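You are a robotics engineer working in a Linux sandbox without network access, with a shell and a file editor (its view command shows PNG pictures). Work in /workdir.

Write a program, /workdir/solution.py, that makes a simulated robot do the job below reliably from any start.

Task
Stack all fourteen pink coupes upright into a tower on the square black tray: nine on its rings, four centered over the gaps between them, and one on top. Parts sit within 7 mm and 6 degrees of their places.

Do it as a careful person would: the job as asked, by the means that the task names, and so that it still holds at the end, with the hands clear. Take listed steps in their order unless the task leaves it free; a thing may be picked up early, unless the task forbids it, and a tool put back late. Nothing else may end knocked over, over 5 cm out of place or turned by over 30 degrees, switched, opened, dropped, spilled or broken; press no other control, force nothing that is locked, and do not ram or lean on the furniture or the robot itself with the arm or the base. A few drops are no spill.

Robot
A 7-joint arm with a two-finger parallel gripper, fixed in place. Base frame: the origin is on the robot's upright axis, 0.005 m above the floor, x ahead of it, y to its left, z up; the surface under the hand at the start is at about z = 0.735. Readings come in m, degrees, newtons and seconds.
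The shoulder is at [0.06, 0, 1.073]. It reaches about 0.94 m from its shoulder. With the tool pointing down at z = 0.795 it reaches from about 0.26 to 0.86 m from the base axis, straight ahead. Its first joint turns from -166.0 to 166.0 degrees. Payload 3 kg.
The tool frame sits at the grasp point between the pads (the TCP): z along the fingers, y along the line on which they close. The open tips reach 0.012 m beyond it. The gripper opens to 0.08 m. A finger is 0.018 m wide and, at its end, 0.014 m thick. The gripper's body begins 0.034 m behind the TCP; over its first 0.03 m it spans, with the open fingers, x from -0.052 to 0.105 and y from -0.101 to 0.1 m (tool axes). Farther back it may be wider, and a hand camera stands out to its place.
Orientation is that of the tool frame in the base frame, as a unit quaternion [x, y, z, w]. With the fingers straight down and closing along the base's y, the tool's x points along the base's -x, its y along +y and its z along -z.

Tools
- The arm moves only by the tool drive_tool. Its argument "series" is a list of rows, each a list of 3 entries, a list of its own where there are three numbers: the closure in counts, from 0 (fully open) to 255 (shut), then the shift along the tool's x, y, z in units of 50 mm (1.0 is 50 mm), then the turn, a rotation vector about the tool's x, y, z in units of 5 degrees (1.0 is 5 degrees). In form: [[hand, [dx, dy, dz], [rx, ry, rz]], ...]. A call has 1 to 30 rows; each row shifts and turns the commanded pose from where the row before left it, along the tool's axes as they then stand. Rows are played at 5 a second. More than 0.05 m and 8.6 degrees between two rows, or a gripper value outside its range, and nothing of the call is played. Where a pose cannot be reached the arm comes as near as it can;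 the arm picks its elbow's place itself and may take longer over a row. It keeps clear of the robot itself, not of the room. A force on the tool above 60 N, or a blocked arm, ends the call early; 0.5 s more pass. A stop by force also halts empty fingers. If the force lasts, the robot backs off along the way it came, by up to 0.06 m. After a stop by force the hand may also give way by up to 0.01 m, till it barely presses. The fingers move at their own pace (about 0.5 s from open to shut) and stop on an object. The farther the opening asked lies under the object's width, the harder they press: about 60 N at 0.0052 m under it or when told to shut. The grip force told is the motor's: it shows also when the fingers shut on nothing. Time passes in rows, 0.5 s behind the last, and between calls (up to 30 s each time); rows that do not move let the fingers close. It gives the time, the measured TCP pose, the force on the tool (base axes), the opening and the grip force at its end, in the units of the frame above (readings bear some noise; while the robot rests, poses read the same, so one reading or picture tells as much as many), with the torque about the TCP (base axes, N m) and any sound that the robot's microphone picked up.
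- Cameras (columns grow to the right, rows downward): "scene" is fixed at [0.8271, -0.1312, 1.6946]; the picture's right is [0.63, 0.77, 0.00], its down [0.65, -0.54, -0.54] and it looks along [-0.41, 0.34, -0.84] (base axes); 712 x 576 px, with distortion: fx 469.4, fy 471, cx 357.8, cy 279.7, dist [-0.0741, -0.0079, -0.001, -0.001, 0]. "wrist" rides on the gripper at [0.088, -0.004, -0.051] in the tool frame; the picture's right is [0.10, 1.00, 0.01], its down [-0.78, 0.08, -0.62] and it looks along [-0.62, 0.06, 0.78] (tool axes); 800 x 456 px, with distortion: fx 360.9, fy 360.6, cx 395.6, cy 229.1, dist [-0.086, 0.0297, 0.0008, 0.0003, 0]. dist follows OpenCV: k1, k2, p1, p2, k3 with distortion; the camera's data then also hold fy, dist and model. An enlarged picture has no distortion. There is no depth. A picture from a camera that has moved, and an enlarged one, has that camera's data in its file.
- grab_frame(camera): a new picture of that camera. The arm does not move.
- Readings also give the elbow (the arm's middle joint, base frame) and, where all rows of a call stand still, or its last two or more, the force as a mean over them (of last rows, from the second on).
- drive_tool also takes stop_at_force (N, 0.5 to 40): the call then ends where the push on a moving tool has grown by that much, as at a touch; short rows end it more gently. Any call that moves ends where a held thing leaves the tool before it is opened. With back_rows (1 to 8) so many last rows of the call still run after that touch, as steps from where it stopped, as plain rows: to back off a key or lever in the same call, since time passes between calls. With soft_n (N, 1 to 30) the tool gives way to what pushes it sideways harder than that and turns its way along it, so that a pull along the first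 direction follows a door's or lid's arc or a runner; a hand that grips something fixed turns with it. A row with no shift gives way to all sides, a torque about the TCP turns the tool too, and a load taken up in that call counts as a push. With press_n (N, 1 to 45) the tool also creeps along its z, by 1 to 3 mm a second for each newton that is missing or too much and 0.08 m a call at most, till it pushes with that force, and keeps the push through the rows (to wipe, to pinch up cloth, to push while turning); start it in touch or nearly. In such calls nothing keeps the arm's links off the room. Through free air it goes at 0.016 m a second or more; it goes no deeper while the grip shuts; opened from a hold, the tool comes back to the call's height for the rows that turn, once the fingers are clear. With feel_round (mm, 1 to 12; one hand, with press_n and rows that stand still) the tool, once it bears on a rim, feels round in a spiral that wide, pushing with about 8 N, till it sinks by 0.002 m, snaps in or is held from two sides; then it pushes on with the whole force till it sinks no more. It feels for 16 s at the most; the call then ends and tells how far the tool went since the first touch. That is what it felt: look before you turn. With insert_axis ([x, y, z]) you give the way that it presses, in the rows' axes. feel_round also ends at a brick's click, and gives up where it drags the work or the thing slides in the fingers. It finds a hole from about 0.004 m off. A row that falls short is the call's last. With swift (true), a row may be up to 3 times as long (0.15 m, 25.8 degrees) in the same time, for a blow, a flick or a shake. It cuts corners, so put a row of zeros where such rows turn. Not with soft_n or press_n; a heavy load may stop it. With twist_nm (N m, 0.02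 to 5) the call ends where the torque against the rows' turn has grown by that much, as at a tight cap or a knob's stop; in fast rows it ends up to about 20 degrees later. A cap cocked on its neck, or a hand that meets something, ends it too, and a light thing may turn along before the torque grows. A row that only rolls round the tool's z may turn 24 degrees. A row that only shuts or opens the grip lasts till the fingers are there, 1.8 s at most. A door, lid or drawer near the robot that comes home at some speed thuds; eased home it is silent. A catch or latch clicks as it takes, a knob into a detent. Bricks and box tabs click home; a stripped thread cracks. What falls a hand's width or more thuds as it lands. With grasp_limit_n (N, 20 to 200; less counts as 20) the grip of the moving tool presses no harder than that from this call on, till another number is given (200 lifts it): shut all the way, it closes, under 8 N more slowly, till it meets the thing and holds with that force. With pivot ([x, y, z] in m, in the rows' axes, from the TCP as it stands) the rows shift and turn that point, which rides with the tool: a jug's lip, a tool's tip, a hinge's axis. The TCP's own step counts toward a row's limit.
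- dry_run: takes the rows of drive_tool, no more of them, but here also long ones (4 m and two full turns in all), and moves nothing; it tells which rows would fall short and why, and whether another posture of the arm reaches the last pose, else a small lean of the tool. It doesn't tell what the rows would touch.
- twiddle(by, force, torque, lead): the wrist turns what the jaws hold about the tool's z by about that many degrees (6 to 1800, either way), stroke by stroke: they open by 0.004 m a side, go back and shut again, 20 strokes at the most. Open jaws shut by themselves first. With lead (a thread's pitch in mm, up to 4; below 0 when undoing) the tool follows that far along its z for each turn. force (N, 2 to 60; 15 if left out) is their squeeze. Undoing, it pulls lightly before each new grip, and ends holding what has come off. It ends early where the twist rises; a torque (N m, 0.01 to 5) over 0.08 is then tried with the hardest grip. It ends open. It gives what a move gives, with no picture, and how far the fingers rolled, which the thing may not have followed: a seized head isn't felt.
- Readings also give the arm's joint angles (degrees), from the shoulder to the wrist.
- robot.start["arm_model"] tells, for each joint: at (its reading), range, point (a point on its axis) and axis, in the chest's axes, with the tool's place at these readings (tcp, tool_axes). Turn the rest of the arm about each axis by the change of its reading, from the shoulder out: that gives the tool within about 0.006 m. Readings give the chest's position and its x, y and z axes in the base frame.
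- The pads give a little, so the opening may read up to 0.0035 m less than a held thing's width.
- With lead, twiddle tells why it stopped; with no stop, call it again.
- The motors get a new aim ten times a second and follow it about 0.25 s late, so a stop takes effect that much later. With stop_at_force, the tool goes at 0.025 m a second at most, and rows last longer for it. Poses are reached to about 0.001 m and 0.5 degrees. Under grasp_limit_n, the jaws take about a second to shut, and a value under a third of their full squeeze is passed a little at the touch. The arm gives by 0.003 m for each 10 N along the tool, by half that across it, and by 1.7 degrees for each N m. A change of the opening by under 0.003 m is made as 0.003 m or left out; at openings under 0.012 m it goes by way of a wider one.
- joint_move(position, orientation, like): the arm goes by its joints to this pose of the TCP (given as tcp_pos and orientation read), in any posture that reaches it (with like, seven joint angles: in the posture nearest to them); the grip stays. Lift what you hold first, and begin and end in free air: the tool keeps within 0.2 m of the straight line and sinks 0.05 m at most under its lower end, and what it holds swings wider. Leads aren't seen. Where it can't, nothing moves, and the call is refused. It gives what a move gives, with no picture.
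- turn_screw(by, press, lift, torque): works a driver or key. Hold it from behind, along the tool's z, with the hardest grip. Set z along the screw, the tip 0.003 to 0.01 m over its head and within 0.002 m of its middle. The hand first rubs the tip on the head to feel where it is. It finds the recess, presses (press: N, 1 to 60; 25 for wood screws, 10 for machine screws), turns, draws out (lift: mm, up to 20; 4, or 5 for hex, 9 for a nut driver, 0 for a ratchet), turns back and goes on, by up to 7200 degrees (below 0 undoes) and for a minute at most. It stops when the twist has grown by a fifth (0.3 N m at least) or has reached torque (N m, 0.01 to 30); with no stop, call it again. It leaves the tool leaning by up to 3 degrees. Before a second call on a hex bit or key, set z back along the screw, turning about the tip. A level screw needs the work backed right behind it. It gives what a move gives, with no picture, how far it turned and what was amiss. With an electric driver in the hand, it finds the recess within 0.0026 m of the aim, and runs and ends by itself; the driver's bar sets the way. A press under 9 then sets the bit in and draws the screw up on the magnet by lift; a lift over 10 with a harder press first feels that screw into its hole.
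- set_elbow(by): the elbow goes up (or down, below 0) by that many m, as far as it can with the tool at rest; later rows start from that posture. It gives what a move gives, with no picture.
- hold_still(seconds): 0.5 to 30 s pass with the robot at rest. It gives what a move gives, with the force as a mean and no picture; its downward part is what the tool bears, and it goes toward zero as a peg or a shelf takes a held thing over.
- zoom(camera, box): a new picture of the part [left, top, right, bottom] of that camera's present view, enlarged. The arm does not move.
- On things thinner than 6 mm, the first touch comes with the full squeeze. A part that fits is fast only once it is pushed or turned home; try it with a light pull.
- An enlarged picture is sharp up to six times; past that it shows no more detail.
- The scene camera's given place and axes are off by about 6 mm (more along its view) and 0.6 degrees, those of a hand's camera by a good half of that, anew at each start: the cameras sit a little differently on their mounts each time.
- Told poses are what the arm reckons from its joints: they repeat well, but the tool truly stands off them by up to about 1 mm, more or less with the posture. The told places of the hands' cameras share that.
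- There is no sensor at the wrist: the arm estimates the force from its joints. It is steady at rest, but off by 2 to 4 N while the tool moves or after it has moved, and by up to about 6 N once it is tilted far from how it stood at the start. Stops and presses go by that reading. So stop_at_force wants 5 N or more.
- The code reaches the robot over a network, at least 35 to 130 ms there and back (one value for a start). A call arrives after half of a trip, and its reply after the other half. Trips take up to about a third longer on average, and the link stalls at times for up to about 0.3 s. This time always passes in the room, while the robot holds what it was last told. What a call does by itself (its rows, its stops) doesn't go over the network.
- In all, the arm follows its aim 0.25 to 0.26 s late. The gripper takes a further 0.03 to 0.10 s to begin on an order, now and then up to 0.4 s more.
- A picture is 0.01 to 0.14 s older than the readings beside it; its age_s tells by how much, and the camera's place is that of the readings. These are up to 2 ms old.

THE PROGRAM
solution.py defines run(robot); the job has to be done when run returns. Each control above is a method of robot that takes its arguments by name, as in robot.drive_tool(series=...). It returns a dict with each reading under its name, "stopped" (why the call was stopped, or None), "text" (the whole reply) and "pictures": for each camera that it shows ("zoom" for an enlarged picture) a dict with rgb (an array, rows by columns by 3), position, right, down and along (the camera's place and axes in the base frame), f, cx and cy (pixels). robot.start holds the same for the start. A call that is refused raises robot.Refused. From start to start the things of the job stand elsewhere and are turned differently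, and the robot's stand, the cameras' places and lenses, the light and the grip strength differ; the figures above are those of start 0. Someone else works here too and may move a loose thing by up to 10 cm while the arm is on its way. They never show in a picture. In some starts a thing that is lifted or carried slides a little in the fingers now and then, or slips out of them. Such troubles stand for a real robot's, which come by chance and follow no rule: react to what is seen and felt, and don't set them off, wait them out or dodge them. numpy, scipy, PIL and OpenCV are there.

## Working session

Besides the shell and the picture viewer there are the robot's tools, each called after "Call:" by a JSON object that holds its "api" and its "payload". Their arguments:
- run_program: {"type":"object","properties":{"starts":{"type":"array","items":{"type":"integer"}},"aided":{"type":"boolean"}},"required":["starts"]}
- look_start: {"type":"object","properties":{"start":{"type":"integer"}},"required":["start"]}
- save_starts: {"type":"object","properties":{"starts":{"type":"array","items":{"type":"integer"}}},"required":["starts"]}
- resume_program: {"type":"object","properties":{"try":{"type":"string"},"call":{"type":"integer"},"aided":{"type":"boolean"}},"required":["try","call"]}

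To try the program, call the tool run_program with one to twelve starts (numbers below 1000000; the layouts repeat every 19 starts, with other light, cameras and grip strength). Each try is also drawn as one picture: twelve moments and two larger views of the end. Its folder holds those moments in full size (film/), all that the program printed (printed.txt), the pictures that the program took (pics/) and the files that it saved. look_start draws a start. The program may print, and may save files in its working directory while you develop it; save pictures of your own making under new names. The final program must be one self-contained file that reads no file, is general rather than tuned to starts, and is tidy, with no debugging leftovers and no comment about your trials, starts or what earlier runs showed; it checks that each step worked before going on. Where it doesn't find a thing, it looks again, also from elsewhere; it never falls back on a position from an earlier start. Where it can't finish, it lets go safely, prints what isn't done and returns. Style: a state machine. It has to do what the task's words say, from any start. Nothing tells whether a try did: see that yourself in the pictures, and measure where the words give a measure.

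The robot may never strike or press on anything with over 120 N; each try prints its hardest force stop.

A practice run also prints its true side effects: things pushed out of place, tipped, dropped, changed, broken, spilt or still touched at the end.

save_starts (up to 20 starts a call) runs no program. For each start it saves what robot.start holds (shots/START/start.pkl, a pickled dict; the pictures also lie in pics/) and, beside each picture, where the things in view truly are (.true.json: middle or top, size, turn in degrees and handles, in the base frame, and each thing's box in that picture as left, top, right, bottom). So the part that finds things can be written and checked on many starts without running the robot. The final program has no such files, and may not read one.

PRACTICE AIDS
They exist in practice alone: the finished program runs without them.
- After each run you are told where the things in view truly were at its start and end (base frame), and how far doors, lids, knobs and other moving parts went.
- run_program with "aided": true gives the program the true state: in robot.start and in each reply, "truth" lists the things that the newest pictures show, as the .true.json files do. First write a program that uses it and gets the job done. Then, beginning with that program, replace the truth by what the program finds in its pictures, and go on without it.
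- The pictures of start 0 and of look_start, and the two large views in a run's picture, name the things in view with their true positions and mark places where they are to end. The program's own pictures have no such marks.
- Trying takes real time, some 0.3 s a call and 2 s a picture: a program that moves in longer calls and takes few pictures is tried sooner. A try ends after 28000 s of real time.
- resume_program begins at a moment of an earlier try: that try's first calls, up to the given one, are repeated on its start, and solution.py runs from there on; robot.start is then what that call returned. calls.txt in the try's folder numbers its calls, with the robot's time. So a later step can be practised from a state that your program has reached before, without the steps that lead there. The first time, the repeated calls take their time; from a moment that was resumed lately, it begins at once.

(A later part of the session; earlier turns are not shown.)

Call:
{"api": "run_program", "payload": {"starts": [81,82,84,85,86,87,88,89], "aided": true}}

```text
start 81: the program ran to its end; ended at 1006 s after 592 calls; force stops 0; side effects: none; picture: runs/027_start81/film.png
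truly, at the start (base frame, m): square drip tray middle [0.392, 0.353, 0.753], turned -43.0 degrees; tasting coupe middle [0.11, 0.68, 0.79], turned 68.0 degrees; tasting coupe middle [0.091, 0.603, 0.79], turned -107.0 degrees; tasting coupe middle [0.188, 0.644, 0.79], turned -139.0 degrees; tasting coupe middle [0.149, 0.558, 0.79], turned 10.0 degrees; tasting coupe middle [0.224, 0.574, 0.79], turned -53.0 degrees; tasting coupe middle [0.227, 0.48, 0.79], turned 108.0 degrees; tasting coupe middle [0.315, 0.519, 0.79], turned 150.0 degrees; tasting coupe middle [0.558, 0.236, 0.79], turned -25.0 degrees; tasting coupe middle [0.545, 0.164, 0.79], turned 176.0 degrees; tasting coupe middle [0.619, 0.183, 0.79], turned -76.0 degrees; tasting coupe middle [0.599, 0.104, 0.79], turned -139.0 degrees; tasting coupe middle [0.699, 0.134, 0.79], turned 129.0 degrees; tasting coupe middle [0.663, 0.07, 0.79], turned -14.0 degrees; tasting coupe middle [0.761, 0.091, 0.79], turned 59.0 degrees; pink tube middle [0.602, 0.382, 0.783], turned -97.0 degrees
truly, at the end (base frame, m): square drip tray middle [0.392, 0.353, 0.753], turned -43.0 degrees; tasting coupe middle [0.436, 0.354, 0.866], turned 118.0 degrees; tasting coupe middle [0.304, 0.349, 0.789], turned -150.0 degrees; tasting coupe middle [0.393, 0.308, 0.866], turned -95.0 degrees; tasting coupe middle [0.48, 0.356, 0.789], turned 0.0 degrees; tasting coupe middle [0.349, 0.306, 0.789], turned -69.0 degrees; tasting coupe middle [0.393, 0.355, 0.944], turned -109.0 degrees; tasting coupe middle [0.391, 0.352, 0.789], turned 150.0 degrees; tasting coupe middle [0.435, 0.399, 0.789], turned -30.0 degrees; tasting coupe middle [0.437, 0.31, 0.789], turned 101.0 degrees; tasting coupe middle [0.346, 0.396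, 0.789], turned -26.0 degrees; tasting coupe middle [0.388, 0.442, 0.789], turned -70.0 degrees; tasting coupe middle [0.391, 0.399, 0.866], turned 155.0 degrees; tasting coupe middle [0.395, 0.264, 0.789], turned -54.0 degrees; tasting coupe middle [0.347, 0.353, 0.866], turned 62.0 degrees
drop at 1 call 64
drop at 7 call 298
The tower stands.
FIN1 CAL1 SUR9 CHO22 APP20 GRA20 CAR23 SET20 REL17 REC3 FIN1
WORST 2.4 0

start 82: the program ran to its end; ended at 890 s after 532 calls; force stops 0; side effects: none; picture: runs/027_start82/film.png
truly, at the start (base frame, m): square drip tray middle [0.466, 0.355, 0.753], turned -48.0 degrees; tasting coupe middle [0.167, 0.709, 0.79], turned -51.0 degrees; tasting coupe middle [0.165, 0.634, 0.79], turned -40.0 degrees; tasting coupe middle [0.238, 0.633, 0.79], turned -126.0 degrees; tasting coupe middle [0.222, 0.551, 0.79], turned 125.0 degrees; tasting coupe middle [0.288, 0.581, 0.79], turned -68.0 degrees; tasting coupe middle [0.281, 0.472, 0.79], turned -59.0 degrees; tasting coupe middle [0.362, 0.489, 0.79], turned -60.0 degrees; tasting coupe middle [0.671, 0.236, 0.79], turned -74.0 degrees; tasting coupe middle [0.622, 0.174, 0.79], turned 88.0 degrees; tasting coupe middle [0.727, 0.171, 0.79], turned -77.0 degrees; tasting coupe middle [0.669, 0.116, 0.79], turned -56.0 degrees; tasting coupe middle [0.755, 0.1, 0.79], turned -4.0 degrees; tasting coupe middle [0.742, 0.029, 0.79], turned -136.0 degrees; tasting coupe middle [0.817, 0.038, 0.79], turned 48.0 degrees; serving tray middle [0.253, 0.585, 0.753], turned -51.0 degrees
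truly, at the end (base frame, m): square drip tray middle [0.466, 0.355, 0.753], turned -48.0 degrees; tasting coupe middle [0.467, 0.355, 0.943], turned -130.0 degrees; tasting coupe middle [0.469, 0.401, 0.866], turned -37.0 degrees; tasting coupe middle [0.379, 0.359, 0.789], turned -84.0 degrees; tasting coupe middle [0.463, 0.311, 0.866], turned -176.0 degrees; tasting coupe middle [0.555, 0.351, 0.789], turned -115.0 degrees; tasting coupe middle [0.512, 0.397, 0.789], turned -60.0 degrees; tasting coupe middle [0.466, 0.354, 0.789], turned -60.0 degrees; tasting coupe middle [0.424, 0.401, 0.789], turned -4.0 degrees; tasting coupe middle [0.509, 0.309, 0.789], turned 8.0 degrees; tasting coupe middle [0.47, 0.443, 0.789], turned -141.0 degrees; tasting coupe middle [0.42, 0.312, 0.789], turned -26.0 degrees; tasting coupe middle [0.462, 0.267, 0.789], turned -50.0 degrees; tasting coupe middle [0.51, 0.352, 0.866], turned -85.0 degrees; tasting coupe middle [0.421, 0.356, 0.866], turned 78.0 degrees
drop at 4 call 114
drop at 11 call 292
The tower stands.
FIN1 CAL1 SUR9 CHO23 APP21 GRA20 CAR20 SET18 REL18 REC3 FIN1
WORST 2.1 0

start 84: the program ran to its end; ended at 1757 s after 1032 calls; force stops 0; side effects: none; picture: runs/027_start84/film.png
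truly, at the start (base frame, m): square drip tray middle [0.494, 0.509, 0.748], turned -38.0 degrees; tasting coupe middle [0.164, 0.782, 0.782], turned 51.0 degrees; tasting coupe middle [0.148, 0.685, 0.782], turned -110.0 degrees; tasting coupe middle [0.246, 0.742, 0.782], turned -124.0 degrees; tasting coupe middle [0.247, 0.621, 0.782], turned 113.0 degrees; tasting coupe middle [0.31, 0.657, 0.782], turned -2.0 degrees; tasting coupe middle [0.311, 0.571, 0.782], turned -114.0 degrees; tasting coupe middle [0.39, 0.627, 0.782], turned 39.0 degrees; tasting coupe middle [0.621, 0.396, 0.782], turned 130.0 degrees; tasting coupe middle [0.617, 0.305, 0.782], turned -49.0 degrees; tasting coupe middle [0.686, 0.329, 0.782], turned -42.0 degrees; tasting coupe middle [0.679, 0.247, 0.782], turned -67.0 degrees; tasting coupe middle [0.764, 0.263, 0.782], turned -32.0 degrees; tasting coupe middle [0.728, 0.199, 0.782], turned 89.0 degrees; tasting coupe middle [0.829, 0.208, 0.782], turned -144.0 degrees
truly, at the end (base frame, m): square drip tray middle [0.494, 0.509, 0.748], turned -38.0 degrees; tasting coupe middle [0.49, 0.549, 0.852], turned 95.0 degrees; tasting coupe middle [0.449, 0.543, 0.781], turned 23.0 degrees; tasting coupe middle [0.38, 0.634, 0.782], turned -155.0 degrees; tasting coupe middle [0.575, 0.518, 0.781], turned 87.0 degrees; tasting coupe middle [0.54, 0.472, 0.781], turned 54.0 degrees; tasting coupe middle [0.307, 0.582, 0.782], turned -60.0 degrees; tasting coupe middle [0.496, 0.508, 0.781], turned 93.0 degrees; tasting coupe middle [0.528, 0.555, 0.781], turned 132.0 degrees; tasting coupe middle [0.458, 0.463, 0.781], turned -50.0 degrees; tasting coupe middle [0.486, 0.589, 0.781], turned 4.0 degrees; tasting coupe middle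 [0.415, 0.499, 0.781], turned -57.0 degrees; tasting coupe middle [0.503, 0.428, 0.781], turned -77.0 degrees; tasting coupe middle [0.628, 0.387, 0.782], turned 91.0 degrees; tasting coupe middle [0.829, 0.208, 0.782], turned -144.0 degrees
drop at 6 call 147
Not done: 7 of the tower's places lack an upright coupe.
FIN1 CAL1 SUR10 CHO51 APP51 GRA51 CAR51 SET49 REL49 REC1
WORST 81.5 0

start 85: the program ran to its end; ended at 1284 s after 736 calls; force stops 0; side effects: none; picture: runs/027_start85/film.png
truly, at the start (base frame, m): square drip tray middle [0.522, 0.433, 0.739], turned -57.0 degrees; tasting coupe middle [0.251, 0.813, 0.776], turned 141.0 degrees; tasting coupe middle [0.203, 0.756, 0.776], turned 41.0 degrees; tasting coupe middle [0.285, 0.749, 0.776], turned 145.0 degrees; tasting coupe middle [0.262, 0.681, 0.776], turned 123.0 degrees; tasting coupe middle [0.357, 0.678, 0.776], turned 77.0 degrees; tasting coupe middle [0.324, 0.612, 0.776], turned -93.0 degrees; tasting coupe middle [0.413, 0.611, 0.776], turned -137.0 degrees; tasting coupe middle [0.642, 0.256, 0.776], turned 174.0 degrees; tasting coupe middle [0.633, 0.181, 0.776], turned -14.0 degrees; tasting coupe middle [0.708, 0.213, 0.776], turned 180.0 degrees; tasting coupe middle [0.7, 0.125, 0.776], turned -22.0 degrees; tasting coupe middle [0.787, 0.138, 0.776], turned 54.0 degrees; tasting coupe middle [0.751, 0.07, 0.776], turned 113.0 degrees; tasting coupe middle [0.828, 0.075, 0.776], turned 104.0 degrees; serving tray middle [0.712, 0.15, 0.739], turned -42.0 degrees
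truly, at the end (base frame, m): square drip tray middle [0.522, 0.433, 0.739], turned -57.0 degrees; tasting coupe middle [0.504, 0.347, 0.775], turned 90.0 degrees; tasting coupe middle [0.531, 0.476, 0.851], turned -33.0 degrees; tasting coupe middle [0.514, 0.39, 0.851], turned 175.0 degrees; tasting coupe middle [0.607, 0.417, 0.775], turned 157.0 degrees; tasting coupe middle [0.541, 0.518, 0.775], turned 114.0 degrees; tasting coupe middle [0.573, 0.467, 0.775], turned -26.0 degrees; tasting coupe middle [0.522, 0.435, 0.775], turned -166.0 degrees; tasting coupe middle [0.489, 0.484, 0.775], turned 170.0 degrees; tasting coupe middle [0.521, 0.433, 0.928], turned 54.0 degrees; tasting coupe middle [0.47, 0.399, 0.775], turned 180.0 degrees; tasting coupe middle [0.436, 0.451, 0.775], turned -112.0 degrees; tasting coupe middle [0.481, 0.443, 0.851], turned -95.0 degrees; tasting coupe middle [0.556, 0.38, 0.775], turned 152.0 degrees; tasting coupe middle [0.565, 0.423, 0.851], turned 145.0 degrees
drop at 0 call 45
drop at 1 call 86
The tower stands.
FIN1 CAL1 SUR11 CHO34 APP32 GRA31 CAR30 REC4 SET28 REL28 FIN1
WORST 2.2 0

start 86: the program ran to its end; ended at 657 s after 396 calls; force stops 0; side effects: none; picture: runs/027_start86/film.png
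truly, at the start (base frame, m): square drip tray middle [0.473, 0.509, 0.74], turned -61.0 degrees; tasting coupe middle [0.114, 0.854, 0.776], turned 164.0 degrees; tasting coupe middle [0.078, 0.749, 0.776], turned -35.0 degrees; tasting coupe middle [0.154, 0.781, 0.776], turned 8.0 degrees; tasting coupe middle [0.146, 0.675, 0.776], turned 147.0 degrees; tasting coupe middle [0.214, 0.734, 0.776], turned -158.0 degrees; tasting coupe middle [0.218, 0.649, 0.776], turned 78.0 degrees; tasting coupe middle [0.301, 0.661, 0.776], turned -114.0 degrees; tasting coupe middle [0.617, 0.387, 0.776], turned 120.0 degrees; tasting coupe middle [0.596, 0.301, 0.776], turned 146.0 degrees; tasting coupe middle [0.666, 0.326, 0.776], turned -27.0 degrees; tasting coupe middle [0.646, 0.242, 0.776], turned 129.0 degrees; tasting coupe middle [0.735, 0.264, 0.776], turned -70.0 degrees; tasting coupe middle [0.684, 0.179, 0.776], turned -91.0 degrees; tasting coupe middle [0.793, 0.192, 0.776], turned -54.0 degrees; serving tray middle [0.165, 0.73, 0.741], turned -43.0 degrees
truly, at the end (base frame, m): square drip tray middle [0.473, 0.509, 0.74], turned -61.0 degrees; tasting coupe middle [0.472, 0.508, 0.916], turned 162.0 degrees; tasting coupe middle [0.433, 0.519, 0.845], turned -34.0 degrees; tasting coupe middle [0.46, 0.471, 0.845], turned -59.0 degrees; tasting coupe middle [0.394, 0.53, 0.774], turned 173.0 degrees; tasting coupe middle [0.449, 0.43, 0.774], turned 168.0 degrees; tasting coupe middle [0.421, 0.48, 0.774], turned 88.0 degrees; tasting coupe middle [0.523, 0.536, 0.774], turned -114.0 degrees; tasting coupe middle [0.471, 0.508, 0.774], turned 100.0 degrees; tasting coupe middle [0.445, 0.559, 0.774], turned 171.0 degrees; tasting coupe middle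 [0.5, 0.458, 0.774], turned 3.0 degrees; tasting coupe middle [0.495, 0.587, 0.774], turned 67.0 degrees; tasting coupe middle [0.551, 0.484, 0.774], turned -45.0 degrees; tasting coupe middle [0.485, 0.548, 0.845], turned -62.0 degrees; tasting coupe middle [0.512, 0.497, 0.845], turned -24.0 degrees
drop at 5 call 132
drop at 9 call 239
The tower stands.
FIN1 CAL1 SUR7 CHO19 APP17 GRA16 CAR16 SET14 REL14 REC3 FIN1
WORST 2.5 0

start 87: the program ran to its end; ended at 885 s after 522 calls; force stops 0; side effects: none; picture: runs/027_start87/film.png
truly, at the start (base frame, m): square drip tray middle [0.444, 0.344, 0.739], turned -52.0 degrees; tasting coupe middle [0.132, 0.724, 0.774], turned -158.0 degrees; tasting coupe middle [0.11, 0.656, 0.774], turned 37.0 degrees; tasting coupe middle [0.204, 0.675, 0.774], turned 42.0 degrees; tasting coupe middle [0.186, 0.604, 0.774], turned 87.0 degrees; tasting coupe middle [0.277, 0.6, 0.774], turned -61.0 degrees; tasting coupe middle [0.252, 0.538, 0.774], turned 14.0 degrees; tasting coupe middle [0.354, 0.547, 0.774], turned 52.0 degrees; tasting coupe middle [0.596, 0.198, 0.774], turned -74.0 degrees; tasting coupe middle [0.57, 0.112, 0.774], turned -9.0 degrees; tasting coupe middle [0.647, 0.14, 0.774], turned -42.0 degrees; tasting coupe middle [0.623, 0.069, 0.774], turned -140.0 degrees; tasting coupe middle [0.702, 0.089, 0.774], turned 55.0 degrees; tasting coupe middle [0.69, 0.003, 0.774], turned -106.0 degrees; tasting coupe middle [0.778, -0.008, 0.774], turned 97.0 degrees; serving tray middle [0.226, 0.615, 0.739], turned -40.0 degrees
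truly, at the end (base frame, m): square drip tray middle [0.444, 0.344, 0.739], turned -52.0 degrees; tasting coupe middle [0.438, 0.302, 0.846], turned 70.0 degrees; tasting coupe middle [0.443, 0.344, 0.918], turned 121.0 degrees; tasting coupe middle [0.449, 0.386, 0.846], turned 43.0 degrees; tasting coupe middle [0.433, 0.262, 0.774], turned 42.0 degrees; tasting coupe middle [0.398, 0.308, 0.774], turned -61.0 degrees; tasting coupe middle [0.407, 0.391, 0.774], turned 64.0 degrees; tasting coupe middle [0.443, 0.344, 0.774], turned 53.0 degrees; tasting coupe middle [0.49, 0.38, 0.774], turned -44.0 degrees; tasting coupe middle [0.48, 0.299, 0.774], turned 71.0 degrees; tasting coupe middle [0.526, 0.335, 0.774], turned -57.0 degrees; tasting coupe middle [0.453, 0.427, 0.774], turned -95.0 degrees; tasting coupe middle [0.36, 0.354, 0.774], turned 10.0 degrees; tasting coupe middle [0.486, 0.339, 0.846], turned -55.0 degrees; tasting coupe middle [0.402, 0.349, 0.846], turned 126.0 degrees
drop at 11 call 268
drop at 12 call 309
The tower stands.
FIN1 CAL1 SUR9 CHO23 APP21 GRA20 CAR20 SET18 REL18 REC3 FIN1
WORST 1.5 0

start 88: the program ran to its end; ended at 1222 s after 717 calls; force stops 0; side effects: none; picture: runs/027_start88/film.png
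truly, at the start (base frame, m): square drip tray middle [0.465, 0.449, 0.751], turned -53.0 degrees; tasting coupe middle [0.213, 0.846, 0.789], turned -120.0 degrees; tasting coupe middle [0.179, 0.763, 0.789], turned 49.0 degrees; tasting coupe middle [0.256, 0.778, 0.789], turned -97.0 degrees; tasting coupe middle [0.239, 0.698, 0.789], turned 130.0 degrees; tasting coupe middle [0.328, 0.724, 0.789], turned 103.0 degrees; tasting coupe middle [0.308, 0.64, 0.789], turned 80.0 degrees; tasting coupe middle [0.393, 0.667, 0.789], turned 91.0 degrees; tasting coupe middle [0.642, 0.314, 0.789], turned 108.0 degrees; tasting coupe middle [0.605, 0.252, 0.789], turned -103.0 degrees; tasting coupe middle [0.694, 0.234, 0.789], turned 161.0 degrees; tasting coupe middle [0.644, 0.16, 0.789], turned 22.0 degrees; tasting coupe middle [0.735, 0.154, 0.789], turned -148.0 degrees; tasting coupe middle [0.674, 0.084, 0.789], turned 79.0 degrees; tasting coupe middle [0.76, 0.081, 0.789], turned -35.0 degrees; serving tray middle [0.675, 0.192, 0.751], turned -64.0 degrees
truly, at the end (base frame, m): square drip tray middle [0.465, 0.449, 0.751], turned -53.0 degrees; tasting coupe middle [0.421, 0.456, 0.867], turned -117.0 degrees; tasting coupe middle [0.452, 0.361, 0.788], turned 174.0 degrees; tasting coupe middle [0.509, 0.444, 0.867], turned -46.0 degrees; tasting coupe middle [0.478, 0.541, 0.788], turned 81.0 degrees; tasting coupe middle [0.458, 0.404, 0.867], turned -85.0 degrees; tasting coupe middle [0.426, 0.496, 0.788], turned 118.0 degrees; tasting coupe middle [0.502, 0.398, 0.788], turned 106.0 degrees; tasting coupe middle [0.464, 0.448, 0.788], turned 109.0 degrees; tasting coupe middle [0.515, 0.486, 0.788], turned -103.0 degrees; tasting coupe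 middle [0.413, 0.41, 0.788], turned 161.0 degrees; tasting coupe middle [0.553, 0.437, 0.788], turned 52.0 degrees; tasting coupe middle [0.375, 0.461, 0.788], turned 151.0 degrees; tasting coupe middle [0.465, 0.45, 0.945], turned 55.0 degrees; tasting coupe middle [0.471, 0.492, 0.867], turned -31.0 degrees
drop at 5 call 130
drop at 10 call 298
The tower stands.
FIN1 CAL1 SUR15 CHO29 APP27 GRA27 CAR28 SET22 REL21 REC6 FIN1
WORST 3.8 0

start 89: the program ran to its end; ended at 881 s after 504 calls; force stops 0; side effects: none; picture: runs/027_start89/film.png
truly, at the start (base frame, m): square drip tray middle [0.414, 0.295, 0.754], turned -55.0 degrees; tasting coupe middle [0.156, 0.672, 0.793], turned 89.0 degrees; tasting coupe middle [0.101, 0.604, 0.793], turned 14.0 degrees; tasting coupe middle [0.211, 0.616, 0.793], turned 73.0 degrees; tasting coupe middle [0.168, 0.515, 0.793], turned -160.0 degrees; tasting coupe middle [0.252, 0.532, 0.793], turned -11.0 degrees; tasting coupe middle [0.227, 0.457, 0.793], turned -141.0 degrees; tasting coupe middle [0.319, 0.476, 0.793], turned -77.0 degrees; tasting coupe middle [0.577, 0.141, 0.793], turned -97.0 degrees; tasting coupe middle [0.55, 0.058, 0.793], turned -54.0 degrees; tasting coupe middle [0.63, 0.057, 0.793], turned 163.0 degrees; tasting coupe middle [0.605, -0.03, 0.793], turned 174.0 degrees; tasting coupe middle [0.685, 0.002, 0.793], turned 39.0 degrees; tasting coupe middle [0.675, -0.095, 0.793], turned 94.0 degrees; tasting coupe middle [0.767, -0.036, 0.793], turned 169.0 degrees; pink tube middle [0.626, 0.316, 0.785], turned 8.0 degrees
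truly, at the end (base frame, m): square drip tray middle [0.414, 0.295, 0.754], turned -55.0 degrees; tasting coupe middle [0.406, 0.249, 0.872], turned 39.0 degrees; tasting coupe middle [0.398, 0.204, 0.792], turned -36.0 degrees; tasting coupe middle [0.369, 0.302, 0.872], turned 43.0 degrees; tasting coupe middle [0.43, 0.384, 0.792], turned -120.0 degrees; tasting coupe middle [0.36, 0.257, 0.792], turned -11.0 degrees; tasting coupe middle [0.451, 0.241, 0.792], turned -71.0 degrees; tasting coupe middle [0.414, 0.294, 0.792], turned -62.0 degrees; tasting coupe middle [0.467, 0.331, 0.792], turned -97.0 degrees; tasting coupe middle [0.376, 0.346, 0.792], turned -9.0 degrees; tasting coupe middle [0.505, 0.278, 0.792], turned 148.0 degrees; tasting coupe middle [0.416, 0.295, 0.952], turned -35.0 degrees; tasting coupe middle [0.323, 0.309, 0.792], turned 79.0 degrees; tasting coupe middle [0.422, 0.339, 0.872], turned 95.0 degrees; tasting coupe middle [0.46, 0.285, 0.872], turned -145.0 degrees
drop at 7 call 164
drop at 13 call 379
The tower stands.
FIN1 CAL1 SUR8 CHO22 APP20 GRA20 CAR20 SET18 REL18 REC2 FIN1
WORST 2.3 0
```

```bash
cd /workdir; ls; ls runs | tail -20; wc -l src/*; grep -c blocked runs/027*/log.txt
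```

```text
dev
log.txt
pics
runs
shots
solution.py
src
start0
024_start73
024_start74
024_start75
025_start70
025_start72
025_start76
025_start77
025_start78
025_start79
025_start80
025_start83
026_start76
027_start81
027_start82
027_start84
027_start85
027_start86
027_start87
027_start88
027_start89
   63 src/a_head.py
  555 src/b_see.py
  163 src/c_arm.py
  662 src/d_task.py
 1443 total
runs/027_start81/log.txt:0
runs/027_start82/log.txt:0
runs/027_start84/log.txt:0
runs/027_start85/log.txt:0
runs/027_start86/log.txt:0
runs/027_start87/log.txt:0
runs/027_start88/log.txt:0
runs/027_start89/log.txt:0
```

```bash
cd /workdir; cat src/a_head.py; cat src/d_task.py
```

```text
"""Stack fourteen coupes into a 9-4-1 tower on the ringed tray.

Lengths are in metres and angles in degrees, in the robot's base frame.
A coupe's centre is the middle of its mouth; its axis runs from foot to mouth.
"""
from collections import Counter
from dataclasses import dataclass, replace
from enum import Enum, auto
from functools import cached_property, partial
from itertools import product

import cv2
import numpy as np
from scipy.ndimage import gaussian_filter, gaussian_filter1d, maximum_filter
from scipy.optimize import least_squares
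from scipy.spatial.distance import cdist
from scipy.spatial.transform import Rotation

UP = np.array([0.0, 0.0, 1.0])
RINGS = [(i, j) for i in (-1, 0, 1) for j in (-1, 0, 1)]

# Places as (i, j, tier), in an order that always leaves room for the fingers.
PLACES = [(0, 0, 0), (1, 0, 0), (0, 1, 0), (0, -1, 0), (-1, 0, 0),
          (1, 1, 0), (1, -1, 0), (-1, 1, 0), (-1, -1, 0),
          (0.5, 0.5, 1), (0.5, -0.5, 1), (-0.5, 0.5, 1), (-0.5, -0.5, 1),
          (0, 0, 2)]

# Proportions of the set; its size is measured from the pitch of the rings.
RING_PER_PITCH = 0.431
WIDTH_PER_PITCH = 0.949
HEIGHT_PER_WIDTH = 1.296
RIM_CIRCLE = (0.49, 0.024)      # radius and depth under the mouth, in widths
BOWL = [(0.5, 0.0), (0.502, 0.055), (0.473, 0.2), (0.398, 0.35), (0.265, 0.46), (0.07, 0.53)]
STEM = [(0.055, depth) for depth in (0.53, 0.7, 0.87, 1.04, 1.2)]
FOOT = [(0.1, 1.22), (0.428, 1.283)]
LYING_SLOPE = 0.065             # of the axis of a coupe that lies on its side

# What a fit may change, out of a coupe's x, y, z and two tilts.
LEVEL, SHIFT, FREE = [0, 1], [0, 1, 2], [0, 1, 2, 3, 4]

SURFACE_GUESS = 0.74            # seeds the first look only; the height is then measured
FINGER_REACH = 0.012            # from the TCP to the fingertips
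WRIST = [(0.085, 0.105), (0.125, 0.155), (0.16, 0.165), (0.19, 0.21)]   # radius that it sweeps, how far behind the TCP
GRIP_DEPTH = 0.005              # the rim lies this far up the pads, clear of their grooves
GRIP_PLAY = 0.012               # of the open jaws over a coupe's width, to take it
RELEASE_PLAY = 0.008            # and to let it go
GRIP_FORCE = 20
TOUCH_FORCE = 6
BUMP_FORCE = 12
GROUND = 0.003                  # over the trays' floors; with its margin the hand then clears their edges
POST_HEIGHT = 0.2               # allowed for thin upright things on the table
TRAVEL_HEIGHT = 0.19            # of the TCP, with the gripper's body above the posts
SURVEY_HEIGHT = 0.37
TWIST_RANGE = (-105, 195)       # of the hand, from pointing away from the shoulder
MOST_LEAN = 52                  # of the fingers from straight down, with the wrist well above the table
SLANTS = range(-152, 153, 8)    # of the fingers to a coupe's axis, where a straight grip will not do
SEATING_SLANT = 20              # a coupe held at more is stood down and taken anew
RIGHTING_SLANT = 40             # keeps the hand off the table both with the coupe lying and with it standing
SPINS = Rotation.from_euler("Z", np.arange(0, 360, 5)[:, None], degrees=True).as_matrix()
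FOUND = 0.38                    # share of a coupe's outline that a picture has to show
RECOGNISED = 0.27               # and the share that will do where a coupe is expected
GOOD_FIT = 0.0035               # a coupe farther off than this is set down anew
TOLERANCE = 0.0065


# ------------------------------------------------------------------- table

class Table:
    """What is known of the tray, the coupes that are not in the hand, and the things around them."""

    def __init__(self, tray):
        self.tray = tray
        self.floor = tray.centre[2]
        self.width = WIDTH_PER_PITCH * tray.pitch
        self.height = HEIGHT_PER_WIDTH * self.width
        self.coupes = []
        self.stands = []
        self.scenery = []

    def level(self, tier):
        return self.floor + (tier + 1) * self.height

    def ideal(self, place):
        return Coupe(at_height(self.tray.spot(*place[:2]), self.level(place[2])), UP, self.width)

    def lying(self, middle, heading, slope=LYING_SLOPE):
        """A coupe on its side around a point, with its mouth facing that way."""
        axis = unit(bearing(heading) + slope * UP)
        return Coupe(at_height(middle + 0.4 * self.height * axis, self.floor + self.width / 2), axis, self.width)

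    def rings(self):
        return np.array([self.tray.spot(*ring) for ring in RINGS])

    def others(self, coupe):
        return [other for other in self.coupes if other is not coupe]

    def buried(self, coupe):
        return any(coupe.carries(other) for other in self.coupes)

    def vacant(self, coupe, widths=0.6):
        return all(coupe.distance(other) > widths * self.width for other in self.coupes)

    def intrudes(self, coupe):
        """Whether a coupe is in the tower's way, or the tower would be in the way of taking it."""
        return clearance(self.rings(), coupe.columns()) < self.width / 2 + (0.012 if coupe.upright else 0.08)

    def best_views(self, views, coupe):
        """The three views that show most of a coupe from nearest."""
        points, solids = np.vstack(coupe.solids()), solids_of(self.others(coupe))
        return sorted(views, key=lambda view: -view.shows(points, solids).mean() ** 2
                      / np.linalg.norm(view.origin - coupe.centre))[:3]

    def measure(self, views, guess):
        """Fit a coupe in any pose; one that is nearly upright at a tier's height is taken to be exactly so."""
        fit = partial(fit_coupe, self.best_views(views, guess), others=self.coupes)
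        rim = fit(guess, FREE, whole=False, search=0.006)
        seen = fit(likeliest(fit(start, FREE, search=0.008) for start in (guess, rim)), FREE)
        share = max([seen.share] + [0.7 * other.share for other in (guess, rim) if other.distance(seen) < 0.003])
        level = self.level(round((seen.centre[2] - self.floor) / self.height) - 1)
        if seen.upright and abs(seen.centre[2] - level) < 0.0035:
            seen = fit(Coupe(at_height(seen.centre, level), UP, self.width), LEVEL)
        return replace(seen, share=share)

    def unmoved(self, views, coupe, least=0.6, allowed=0.003):
        """Whether a view that shows that share of a coupe's rim has it where it was, or there is no such view."""
        rim, solids = coupe.loop(RIM_CIRCLE, 36), solids_of(self.others(coupe))
        fits = [fit_coupe([view], coupe, LEVEL, whole=False) for view in views
                if unit(view.origin - coupe.centre)[2] > 0.5 and view.shows(rim, solids).mean() > least]
        return not fits or any(seen.share > RECOGNISED and seen.distance(coupe) < allowed for seen in fits)

    def contradicted(self, view, point):
        """Whether a view shows that the tray or the coupes near a point are no longer as known."""
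        there, due = ring_support([view], self.tray, self.coupes)
        if flat_distance(point, self.tray.centre) < 0.15 and due > 30 and there < 0.45 * due:
            return True
        near = [coupe for coupe in self.coupes if coupe.upright and flat_distance(coupe.centre, point) < 0.12]
        return (not all(self.unmoved([view], coupe, least=0.85, allowed=0.005) for coupe in near)
                or any(seen.share > 0.7 and all(seen.distance(coupe) > 0.008 for coupe in self.coupes)
                       for seen in find_upright(view, at_height(point, self.level(0)), 0.14, self.width)))

    def track_tray(self, views):
        """Find the tray anew if its rings are no longer where they were; tells whether it has moved."""
        views = sorted(views, key=lambda view: flat_distance(view.origin, self.tray.centre))[:3]
        found = [find_tray(view, self.tray.centre, 0.26, [self.tray.pitch]) for view in views]
        found = [refine_tray(views, tray.facing(self.tray.yaw)) for tray in found if tray]
        support = [ring_support(views, tray)[0] for tray in found]
        if not found or max(support) < 1.25 * ring_support(views, self.tray)[0] + 20:
            return False
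        self.tray = found[np.argmax(support)]
        return True

    def take_stock(self, views, count):
        """Bring the list of coupes up to date, given how many there should be; tells whether it changed."""
        known = self.coupes
        self.coupes = [coupe for coupe in known if coupe.upright and coupe.share > 0
                       and self.unmoved(self.best_views(views, coupe), coupe)]
        self.add(views, [seen for view, tier in product(views, range(3)) for seen in
                         find_upright(view, view.land(UP[None], self.level(tier))[0], 0.32 - 0.08 * tier, self.width)])
        for old in sorted(known, key=lambda old: -old.centre[2]):
            if self.buried(old) and self.vacant(old):
                self.coupes.append(old)
        if 0 < len(self.coupes) < count:
            self.add(views, find_strays(views, self.coupes, self.space(), self.width))
        del self.coupes[count:]
        return len(known) != len(self.coupes) or any(self.vacant(old, 0.05) for old in known)

    def add(self, views, guesses):
        """Add the coupes that several views bear out at or near the guesses."""
        fits = []
        for guess in sorted(guesses, key=lambda guess: -guess.share):
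            if self.vacant(guess) and all(guess.distance(fit) > 0.004 or fit.share < FOUND for fit in fits):
                fits.append(self.measure(views, guess))
        for seen in sorted(fits, key=lambda seen: -seen.share):
            if seen.share > FOUND and self.vacant(seen):
                self.coupes.append(seen)

    def space(self):
        """A grid of points over the table, as far as a coupe may have strayed."""
        ranges = np.arange(-0.28, 0.32, 0.008), np.arange(-0.72, 0.72, 0.008), np.arange(0, 0.25, 0.008)
        ahead = Rotation.from_euler("Z", azimuth(self.tray.centre), degrees=True)
        return (self.tray.centre + ahead.apply(lattice(*ranges))).reshape(*map(len, ranges), 3)

    def map_surroundings(self, views):
        """Note where a coupe can be stood aside, and the things behind the trays that the hand has to avoid."""
        aside = [coupe for coupe in self.coupes if coupe.upright and not self.intrudes(coupe)]
        for coupe in aside:
            inward = np.mean([other.centre - coupe.centre for other in aside if coupe.distance(other) < 0.2], axis=0)
            self.stands.append(coupe.shifted(0.12 * inward))
        centres = np.vstack([self.rings()] + [coupe.centre for coupe in self.coupes])
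        ahead = bearing(azimuth(self.tray.centre))
        low, high = centres.min(axis=0) - 0.22, centres.max(axis=0) + 0.22

        def around(cell, nearest):
            spots = lattice(np.arange(low[0], high[0], cell), np.arange(low[1], high[1], cell), [self.floor])
            distance = flat_distance(spots[:, None], centres).min(axis=1)
            return spots[((spots - self.tray.centre) @ ahead > -0.05) & (distance > nearest) & (distance < 0.22)]

        bare = [circle(at_height(centre - 0.03 * ahead, self.floor), 0.055, 12) for centre in centres]
        clutter = find_clutter(views, self.coupes, bare, around(0.01, 0.05)) + 0.01 * UP
        posts = find_posts(views, around(0.003, 0.075)) + POST_HEIGHT * UP
        self.scenery = [np.column_stack([tops, np.full(len(tops), 0.007)]) for tops in (clutter, posts)]


# ---------------------------------------------------------------- planning

def pose_for(hold, coupe, axes):
    """The tool pose, turned least from the given axes, that brings a coupe held like this onto that one."""
    axes = turn_between(axes @ hold.axis, coupe.axis) @ axes
    return coupe.centre - axes @ hold.centre, axes


def slant_of(hold):
    """The angle between the fingers and the axis of the coupe that they hold."""
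    return tilt_of(-hold.axis)


def by_foot(hold):
    return np.linalg.norm(hold.foot) < np.linalg.norm(hold.centre)


@dataclass
class Step:
    """One end of a transfer: the coupe's pose there, how it sits in the hand, and the tool's axes."""
    coupe: Coupe
    hold: Coupe
    axes: np.ndarray
    merit: float
    place: tuple = None

    @property
    def pose(self):
        return pose_for(self.hold, self.coupe, self.axes)

    def resembles(self, other):
        return self.coupe is other.coupe and self.hold is other.hold and np.sum(self.axes * other.axes) > 2.8

    def place_points(self, points):
        """From the tool's frame at this step to the base frame."""
        position, axes = self.pose
        return points @ axes.T + position


class Planner:
    """Chooses which coupe goes where, and how the hand has to stand to touch nothing else."""

    def __init__(self, arm, table):
        self.arm, self.table = arm, table
        self.hand = np.vstack([*arm.fingers(table.width + GRIP_PLAY), arm.body])
        self.settings = Counter()
        self.setbacks = []
        self.reserved = np.zeros((0, 3))

    def seats(self):
        """The places that are filled well enough, each with its coupe."""
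        seats = {}
        for place, coupe in product(PLACES, self.table.coupes):
            miss = coupe.centre - self.table.ideal(place).centre
            final = self.table.buried(coupe) or self.settings[place] >= 3
            if (np.linalg.norm(miss[:2]) < (TOLERANCE if final else GOOD_FIT) and abs(miss[2]) < TOLERANCE
                    and coupe.upright and self.supported(place, seats) and not self.in_way(coupe)):
                seats[place] = coupe
        return seats

    @staticmethod
    def supported(place, seats):
        """Whether the tiers under a place are full; a gap in them could not be reached later."""
        return all(other in seats for other in PLACES if other[2] < place[2])

    def in_way(self, coupe):
        """Whether a coupe stands where the hand has to be to take a fallen one."""
        return coupe.upright and clearance(self.reserved, coupe.columns()) < 0.006

    def crossing(self, position, axes, hold=None):
        """The ends of the lowest clear way from above the hand to above a pose."""
        arm, table = self.arm, self.table
        points = np.vstack([self.hand, *(hold.solids() if hold else ())])
        obstacles = np.vstack([columns_of(table.coupes), *table.scenery])
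        for height in table.floor + np.arange(TRAVEL_HEIGHT, SURVEY_HEIGHT, 0.015):
            start, end = (arm.within_reach(at_height(spot, max(height, spot[2])), way)
                          for spot, way in ((arm.position, arm.axes), (position, axes)))
            tall = obstacles[obstacles[:, 2] > height - 0.12]
            poses = [start, *arm.path(start, end, 0.02)]
            if all(clearance(points @ way.T + spot, tall) > 0.022 for spot, way in poses):
                break
        return start, end

    def steps(self, coupe, hold, play, others):
        """The ways to have the hand at a coupe among others, each rated by the room that it leaves."""
        arm, table = self.arm, self.table
        obstacles, *scenery = (columns[flat_distance(columns[:, :3], coupe.centre) < 0.3]
< truncated lines 291-407 >
        for step in picks:
            self.reserved = step.place_points(self.hand)
            step.merit -= 30 * sum(1 + 2 * table.buried(coupe) for coupe in table.coupes if self.in_way(coupe))
        step = next(self.feasible(picks), None)
        self.reserved = step.place_points(self.hand) if step else np.zeros((0, 3))

    def next_pick(self):
        """The best coupe to move next; those in the way come first, and a straight grip before a slanted one."""
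        table = self.table
        self.reserve()
        seated = self.seats().values()
        loose = [coupe for coupe in table.coupes if coupe not in seated and not table.buried(coupe)]
        urgent = [coupe for coupe in loose if table.intrudes(coupe) or self.in_way(coupe)]
        for coupes in (urgent, [coupe for coupe in loose if coupe not in urgent]):
            straight = [step for coupe in coupes for step in self.picks(coupe, [0], table.others(coupe))]
            for step in self.feasible(straight):
                if self.seating(step.hold, step.coupe) or coupes is urgent and self.parking(step.hold, step.coupe):
                    return step
            awkward = [coupe for coupe in coupes if all(step.coupe is not coupe for step in straight)]
            for step in filter(None, map(self.rescue, awkward)):
                return step
        return None


# ----------------------------------------------------------- state machine

class State(Enum):
    FIND_TRAY = auto()
    CALIBRATE = auto()
    SURVEY = auto()
    CHOOSE = auto()
    APPROACH = auto()
    GRASP = auto()
    CARRY = auto()
    SET_DOWN = auto()
    RELEASE = auto()
    RECOVER = auto()
    FINISH = auto()
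    DONE = auto()


VISIT_LIMITS = {State.FIND_TRAY: 6, State.SURVEY: 30, State.CHOOSE: 60, State.CARRY: 50}


class TowerBuilder:
    """Each state is the method of its name, and returns the state that follows."""

    def __init__(self, robot):
        self.arm = Arm(robot)
        self.visits = Counter()
        self.previous = self.sighting = self.table = self.planner = self.step = self.hold = None
        self.confirmed = False
        self.slides = 0

    def run(self):
        state = State.FIND_TRAY
        while state is not State.DONE:
            self.visits[state] += 1
            if self.visits[state] > VISIT_LIMITS.get(state, np.inf):
                state = State.FINISH
            try:
                following = getattr(self, state.name.lower())()
            except self.arm.robot.Refused as refusal:
                print(f"A call was refused in state {state.name}: {refusal}")
                following = State.DONE if state is State.FINISH else State.FINISH
            self.previous, state = state, following

    def look(self):
        return self.arm.look(self.hold.solids() if self.hold else ())

    def travel(self, position, axes, descend=True):
        """Go up, across above everything, and down to a pose."""
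        start, end = self.planner.crossing(position, axes, self.hold)
        legs = [(*start, 0.025), (*end, 0.04 if self.hold else 0.05)]
        return self.arm.move(*legs, (position, axes, 0.03)) if descend else self.arm.move(*legs)

    def climb(self):
        """Go straight up to where nothing can be in the way, whatever has changed on the table."""
        arm = self.arm
        arm.move((*arm.within_reach(at_height(arm.position, self.table.floor + SURVEY_HEIGHT), arm.axes), 0.025))

    def well_gripped(self):
        """Whether the jaws hold the coupe across its full width."""
        span = self.table.width * (2 * FOOT[-1][0] if by_foot(self.step.hold) else 1)
        return self.arm.holding and abs(self.arm.opening - span + 0.001) < 0.004

    def disturbed(self, view):
        """Whether things near the hand have moved, unless a survey has just ruled that out."""
        return not self.confirmed and self.table.contradicted(view, self.step.coupe.centre)

    def see_hold(self):
        """Measure how the coupe sits in the fingers; gives the view."""
        view, position, axes = self.arm.look(), self.arm.position, self.arm.axes
        seen = fit_held(view, self.hold, position, axes, 0.006 if self.well_gripped() else 0.018)
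        self.hold = seen.into(position, axes) if seen.share > FOUND else replace(self.hold, share=0.0)
        view.hand += seen.solids()
        return view

    def outdated(self):
        """Whether the coupe has slid so that the step needs planning anew; one that is held badly is stood aside."""
        hold, planned = self.hold, self.step.hold
        slid = hold.axis @ planned.axis < 0.99 or flat_distance(hold.centre, planned.centre) > 0.003
        self.slides += slid
        if self.slides > 3 or not self.well_gripped():
            self.hold = replace(hold, share=0.0)
        return slid and self.slides <= 3 or self.step.place and self.hold.share < FOUND

    def find_tray(self):
        """Sight the rings with the scene camera, or else with the hand's as it goes round."""
        arm = self.arm
        middle = at_height(arm.shoulder, SURFACE_GUESS)
        arm.mount = np.zeros(6)
        arm.aim_jaws(0.08)
        arm.rise(max(SURFACE_GUESS + 0.3 - arm.position[2], 0))
        tray = find_tray(arm.overview(), middle, 0.95)
        start = arm.direction(arm.position)
        for turn in (0, 30, 60, -30, -60):
            if tray:
                break
            target = middle + 0.62 * bearing(start + turn)
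            arm.move((*arm.viewpoint(target, SURFACE_GUESS + SURVEY_HEIGHT), 0.05))
            tray = find_tray(arm.look(), target, 0.4) or find_tray(arm.overview(), middle, 0.95)
        if not tray:
            return State.FINISH
        self.sighting = tray.facing(arm.direction(tray.centre))
        return State.CALIBRATE

    def calibrate(self):
        """Measure the tray and the camera's mount from views all round the rings and one light touch."""
        arm, tray = self.arm, self.sighting
        views, sightings = [], []
        for height, twist, lean in ((0.33, 0, -10), (0.25, -80, 0), (0.25, 0, -25), (0.25, 90, 15),
                                    (0.12, 60, 0), (0.12, -60, 0)):
            position, axes = arm.viewpoint(tray.centre, tray.centre[2] + height, twist, lean)
            if height > TRAVEL_HEIGHT:
                arm.move((position, axes, 0.05))
            else:
                arm.straighten(tray.centre[2] + 0.3)
                arm.move((at_height(tray.centre, arm.position[2]), axes, 0.04), (tray.centre + height * UP, axes, 0.03))
            views.append(arm.look())
            seen = find_tray(views[-1], tray.centre, 0.24)
            if not seen:
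                return State.FIND_TRAY
            tray = seen.facing(tray.yaw)
            sightings.append(tray)
            if len(views) > 3:
                arm.mount, tray = calibrate(views, sightings)
                if not rings_agree(views, tray):
                    return State.FIND_TRAY
        axes = attitude(arm.direction(tray.centre))
        arm.aim_jaws(0.02)
        arm.move((arm.position, axes, 0.03), (tray.centre + 0.04 * UP, axes, 0.02))
        touched = arm.feel(tray.centre, axes, 0.0015)
        floor = arm.position[2] - FINGER_REACH
        arm.rise(0.05)
        views.append(arm.look())
        if not touched or abs(floor - tray.centre[2]) > 0.006:
            return State.FIND_TRAY
        arm.mount, tray = calibrate(views, [tray] * len(views), floor)
        if not rings_agree(views, tray):
            return State.FIND_TRAY
        self.table = Table(tray)
        self.planner = Planner(arm, self.table)
        return State.SURVEY

    def survey(self):
        """Look along the table, and also nearer and farther while coupes are missing."""
        arm, table = self.arm, self.table
        ahead = arm.direction(table.tray.centre)
        views, changed, count = [], False, len(PLACES) - bool(self.hold)
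        self.climb()
        for beyond in (0.03, -0.08, 0.16):
            side = np.copysign(1, (arm.position - table.tray.centre) @ bearing(ahead + 90))
            for aside in np.linspace(0.45, -0.45, 7) * side:
                target = table.tray.centre + beyond * bearing(ahead) + aside * bearing(ahead + 90)
                arm.move((*arm.viewpoint(at_height(target, table.level(0)), table.floor + SURVEY_HEIGHT,
                                         lean=-20 if beyond < 0 else 0), 0.05))
                arm.straighten(table.floor + SURVEY_HEIGHT - 0.02)
                views.append(self.look())
            changed |= table.track_tray(views)
            changed |= table.take_stock(views, count)
            if len(table.coupes) == count:
                break
        if not table.scenery:
            for side in (side, -side):
                target = table.tray.centre + 0.13 * bearing(ahead) - 0.35 * side * bearing(ahead + 90)
                arm.move((*arm.viewpoint(target, table.floor + SURVEY_HEIGHT, -55 * side), 0.05))
                views.append(self.look())
            table.map_surroundings(views)
        self.confirmed = self.previous is State.RECOVER and not changed
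        return State.CARRY if self.hold else State.CHOOSE

    def choose(self):
        self.step = self.planner.next_pick()
        if self.step:
            return State.APPROACH
        return State.FINISH if self.previous is State.SURVEY else State.SURVEY

    def approach(self):
        """Come down over the coupe, and see from two heights that it rests where it was."""
        arm, step = self.arm, self.step
        arm.straighten(self.table.floor + 0.3)
        arm.aim_jaws(self.table.width + GRIP_PLAY)
        position, axes = step.pose
        if not self.travel(position + 0.08 * UP, axes):
            return State.RECOVER
        for above, allowed in ((0.025, 0.008), (None, 0.004)):
            view = self.look()
            seen = fit_coupe([view], step.coupe, LEVEL, others=self.table.others(step.coupe))
            if seen.share < RECOGNISED or seen.distance(step.coupe) > allowed or self.disturbed(view):
                return State.RECOVER
            step.coupe.centre = seen.centre
            if step.coupe in self.planner.seats().values():
                return State.CHOOSE
            position, axes = step.pose
            if above and arm.feel(position + above * UP, axes, 0.005):
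                return State.RECOVER
        return State.GRASP

    def grasp(self):
        arm, step = self.arm, self.step
        if arm.feel(*step.pose, 0.003):
            return State.RECOVER
        arm.set_jaws(0)
        if not self.well_gripped():
            return State.RECOVER
        self.table.coupes.remove(step.coupe)
        self.hold, self.slides = step.hold, 0
        return State.CARRY

    def carry(self):
        planner, hold = self.planner, self.hold
        self.step = planner.seating(hold) or planner.parking(hold) or planner.laying(hold, planner.beds())
        if not self.step:
            return State.FINISH
        position, axes = self.step.pose
        arrived = self.travel(position + 0.03 * UP, axes, descend=False)
        return State.SET_DOWN if arrived and self.arm.holding else State.RECOVER

    def set_down(self):
        """Lower the coupe by what the camera shows of it, till it is felt to rest at the right height."""
        arm, step = self.arm, self.step
        for _ in range(5):
            if self.disturbed(self.see_hold() if step.coupe.upright else self.look()):
                break
            if self.outdated():
                return State.CARRY
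            position, axes = pose_for(self.hold, step.coupe, step.axes)
            above = arm.position[2] - position[2]
            arm.move((position + above * UP, axes, 0.005), stop_at_force=BUMP_FORCE)
            if above > 0.04:
                if arm.feel(position + 0.025 * UP, axes, 0.005) or not arm.holding:
                    break
                continue
            leeway = 0.0035 if step.place else 0.02
            touched = arm.feel(position - (leeway + 0.005) * UP, axes, expected=position[2])
            if not arm.holding:
                break
            if abs(arm.position[2] - position[2]) < leeway if touched else not step.coupe.upright:
                return State.RELEASE
            arm.rise(0.012)
        else:
            self.hold = replace(self.hold, share=0.0)
        return State.RECOVER

    def release(self):
        """Open, slide the pads off the rim, and see that the coupe has stayed where it was put."""
        arm, table, step = self.arm, self.table, self.step
        position, axes = arm.position, arm.axes
        arm.set_jaws(table.width + RELEASE_PLAY)
        self.hold, self.confirmed = None, False
        self.planner.settings[step.place] += 1
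        for wipe in (0.003, 0.005, 0.007):
            arm.move((position - wipe * UP, axes, 0.003), stop_at_force=BUMP_FORCE)
            arm.move((position + 0.02 * UP, axes, 0.006))
            view = self.look()
            stayed = fit_coupe([view], step.coupe, LEVEL, search=0.006, others=table.coupes)
            clinging = fit_coupe([view], step.coupe.shifted(0.02 * UP), SHIFT, search=0.006, others=table.coupes)
            if clinging.share < max(stayed.share, FOUND):
                break
        if not stayed.upright or stayed.share < FOUND or stayed.distance(step.coupe) > GOOD_FIT:
            return State.SURVEY
        table.coupes.append(stayed)
        tier_full = step.place and len(self.planner.seats()) in (9, 13)
        return State.SURVEY if tier_full else State.CHOOSE

    def recover(self):
        """After a slip, a bump or a miss: open the hand unless it carries a coupe, and look at everything again."""
        arm = self.arm
        self.planner.setbacks.append(self.step.pose)
        self.step.coupe.share = 0.0
        if not (self.hold and arm.holding):
            self.hold = None
            arm.set_jaws(self.table.width + RELEASE_PLAY)
        return State.SURVEY

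    def finish(self):
        """Leave nothing in the hand, take it clear, and tell what is not done."""
        arm = self.arm
        if not self.table:
            print("Not done: the tray was not found, so no coupe is stacked.")
            return State.DONE
        missing = len(PLACES) - len(self.planner.seats())
        print(f"Not done: {missing} of the tower's places lack an upright coupe." if missing else "The tower stands.")
        if self.hold:
            self.step = self.planner.parking(self.hold) or self.planner.laying(self.hold, self.planner.beds())
            if self.step:
                position, axes = self.step.pose
                self.travel(position + 0.03 * UP, axes)
            arm.feel(at_height(arm.position, self.table.floor), arm.axes)
            arm.set_jaws(self.table.width + RELEASE_PLAY)
        self.climb()
        arm.move((*arm.viewpoint(self.table.tray.centre, self.table.floor + SURVEY_HEIGHT, lean=5), 0.05))
        return State.DONE


def run(robot):
    TowerBuilder(robot).run()
```

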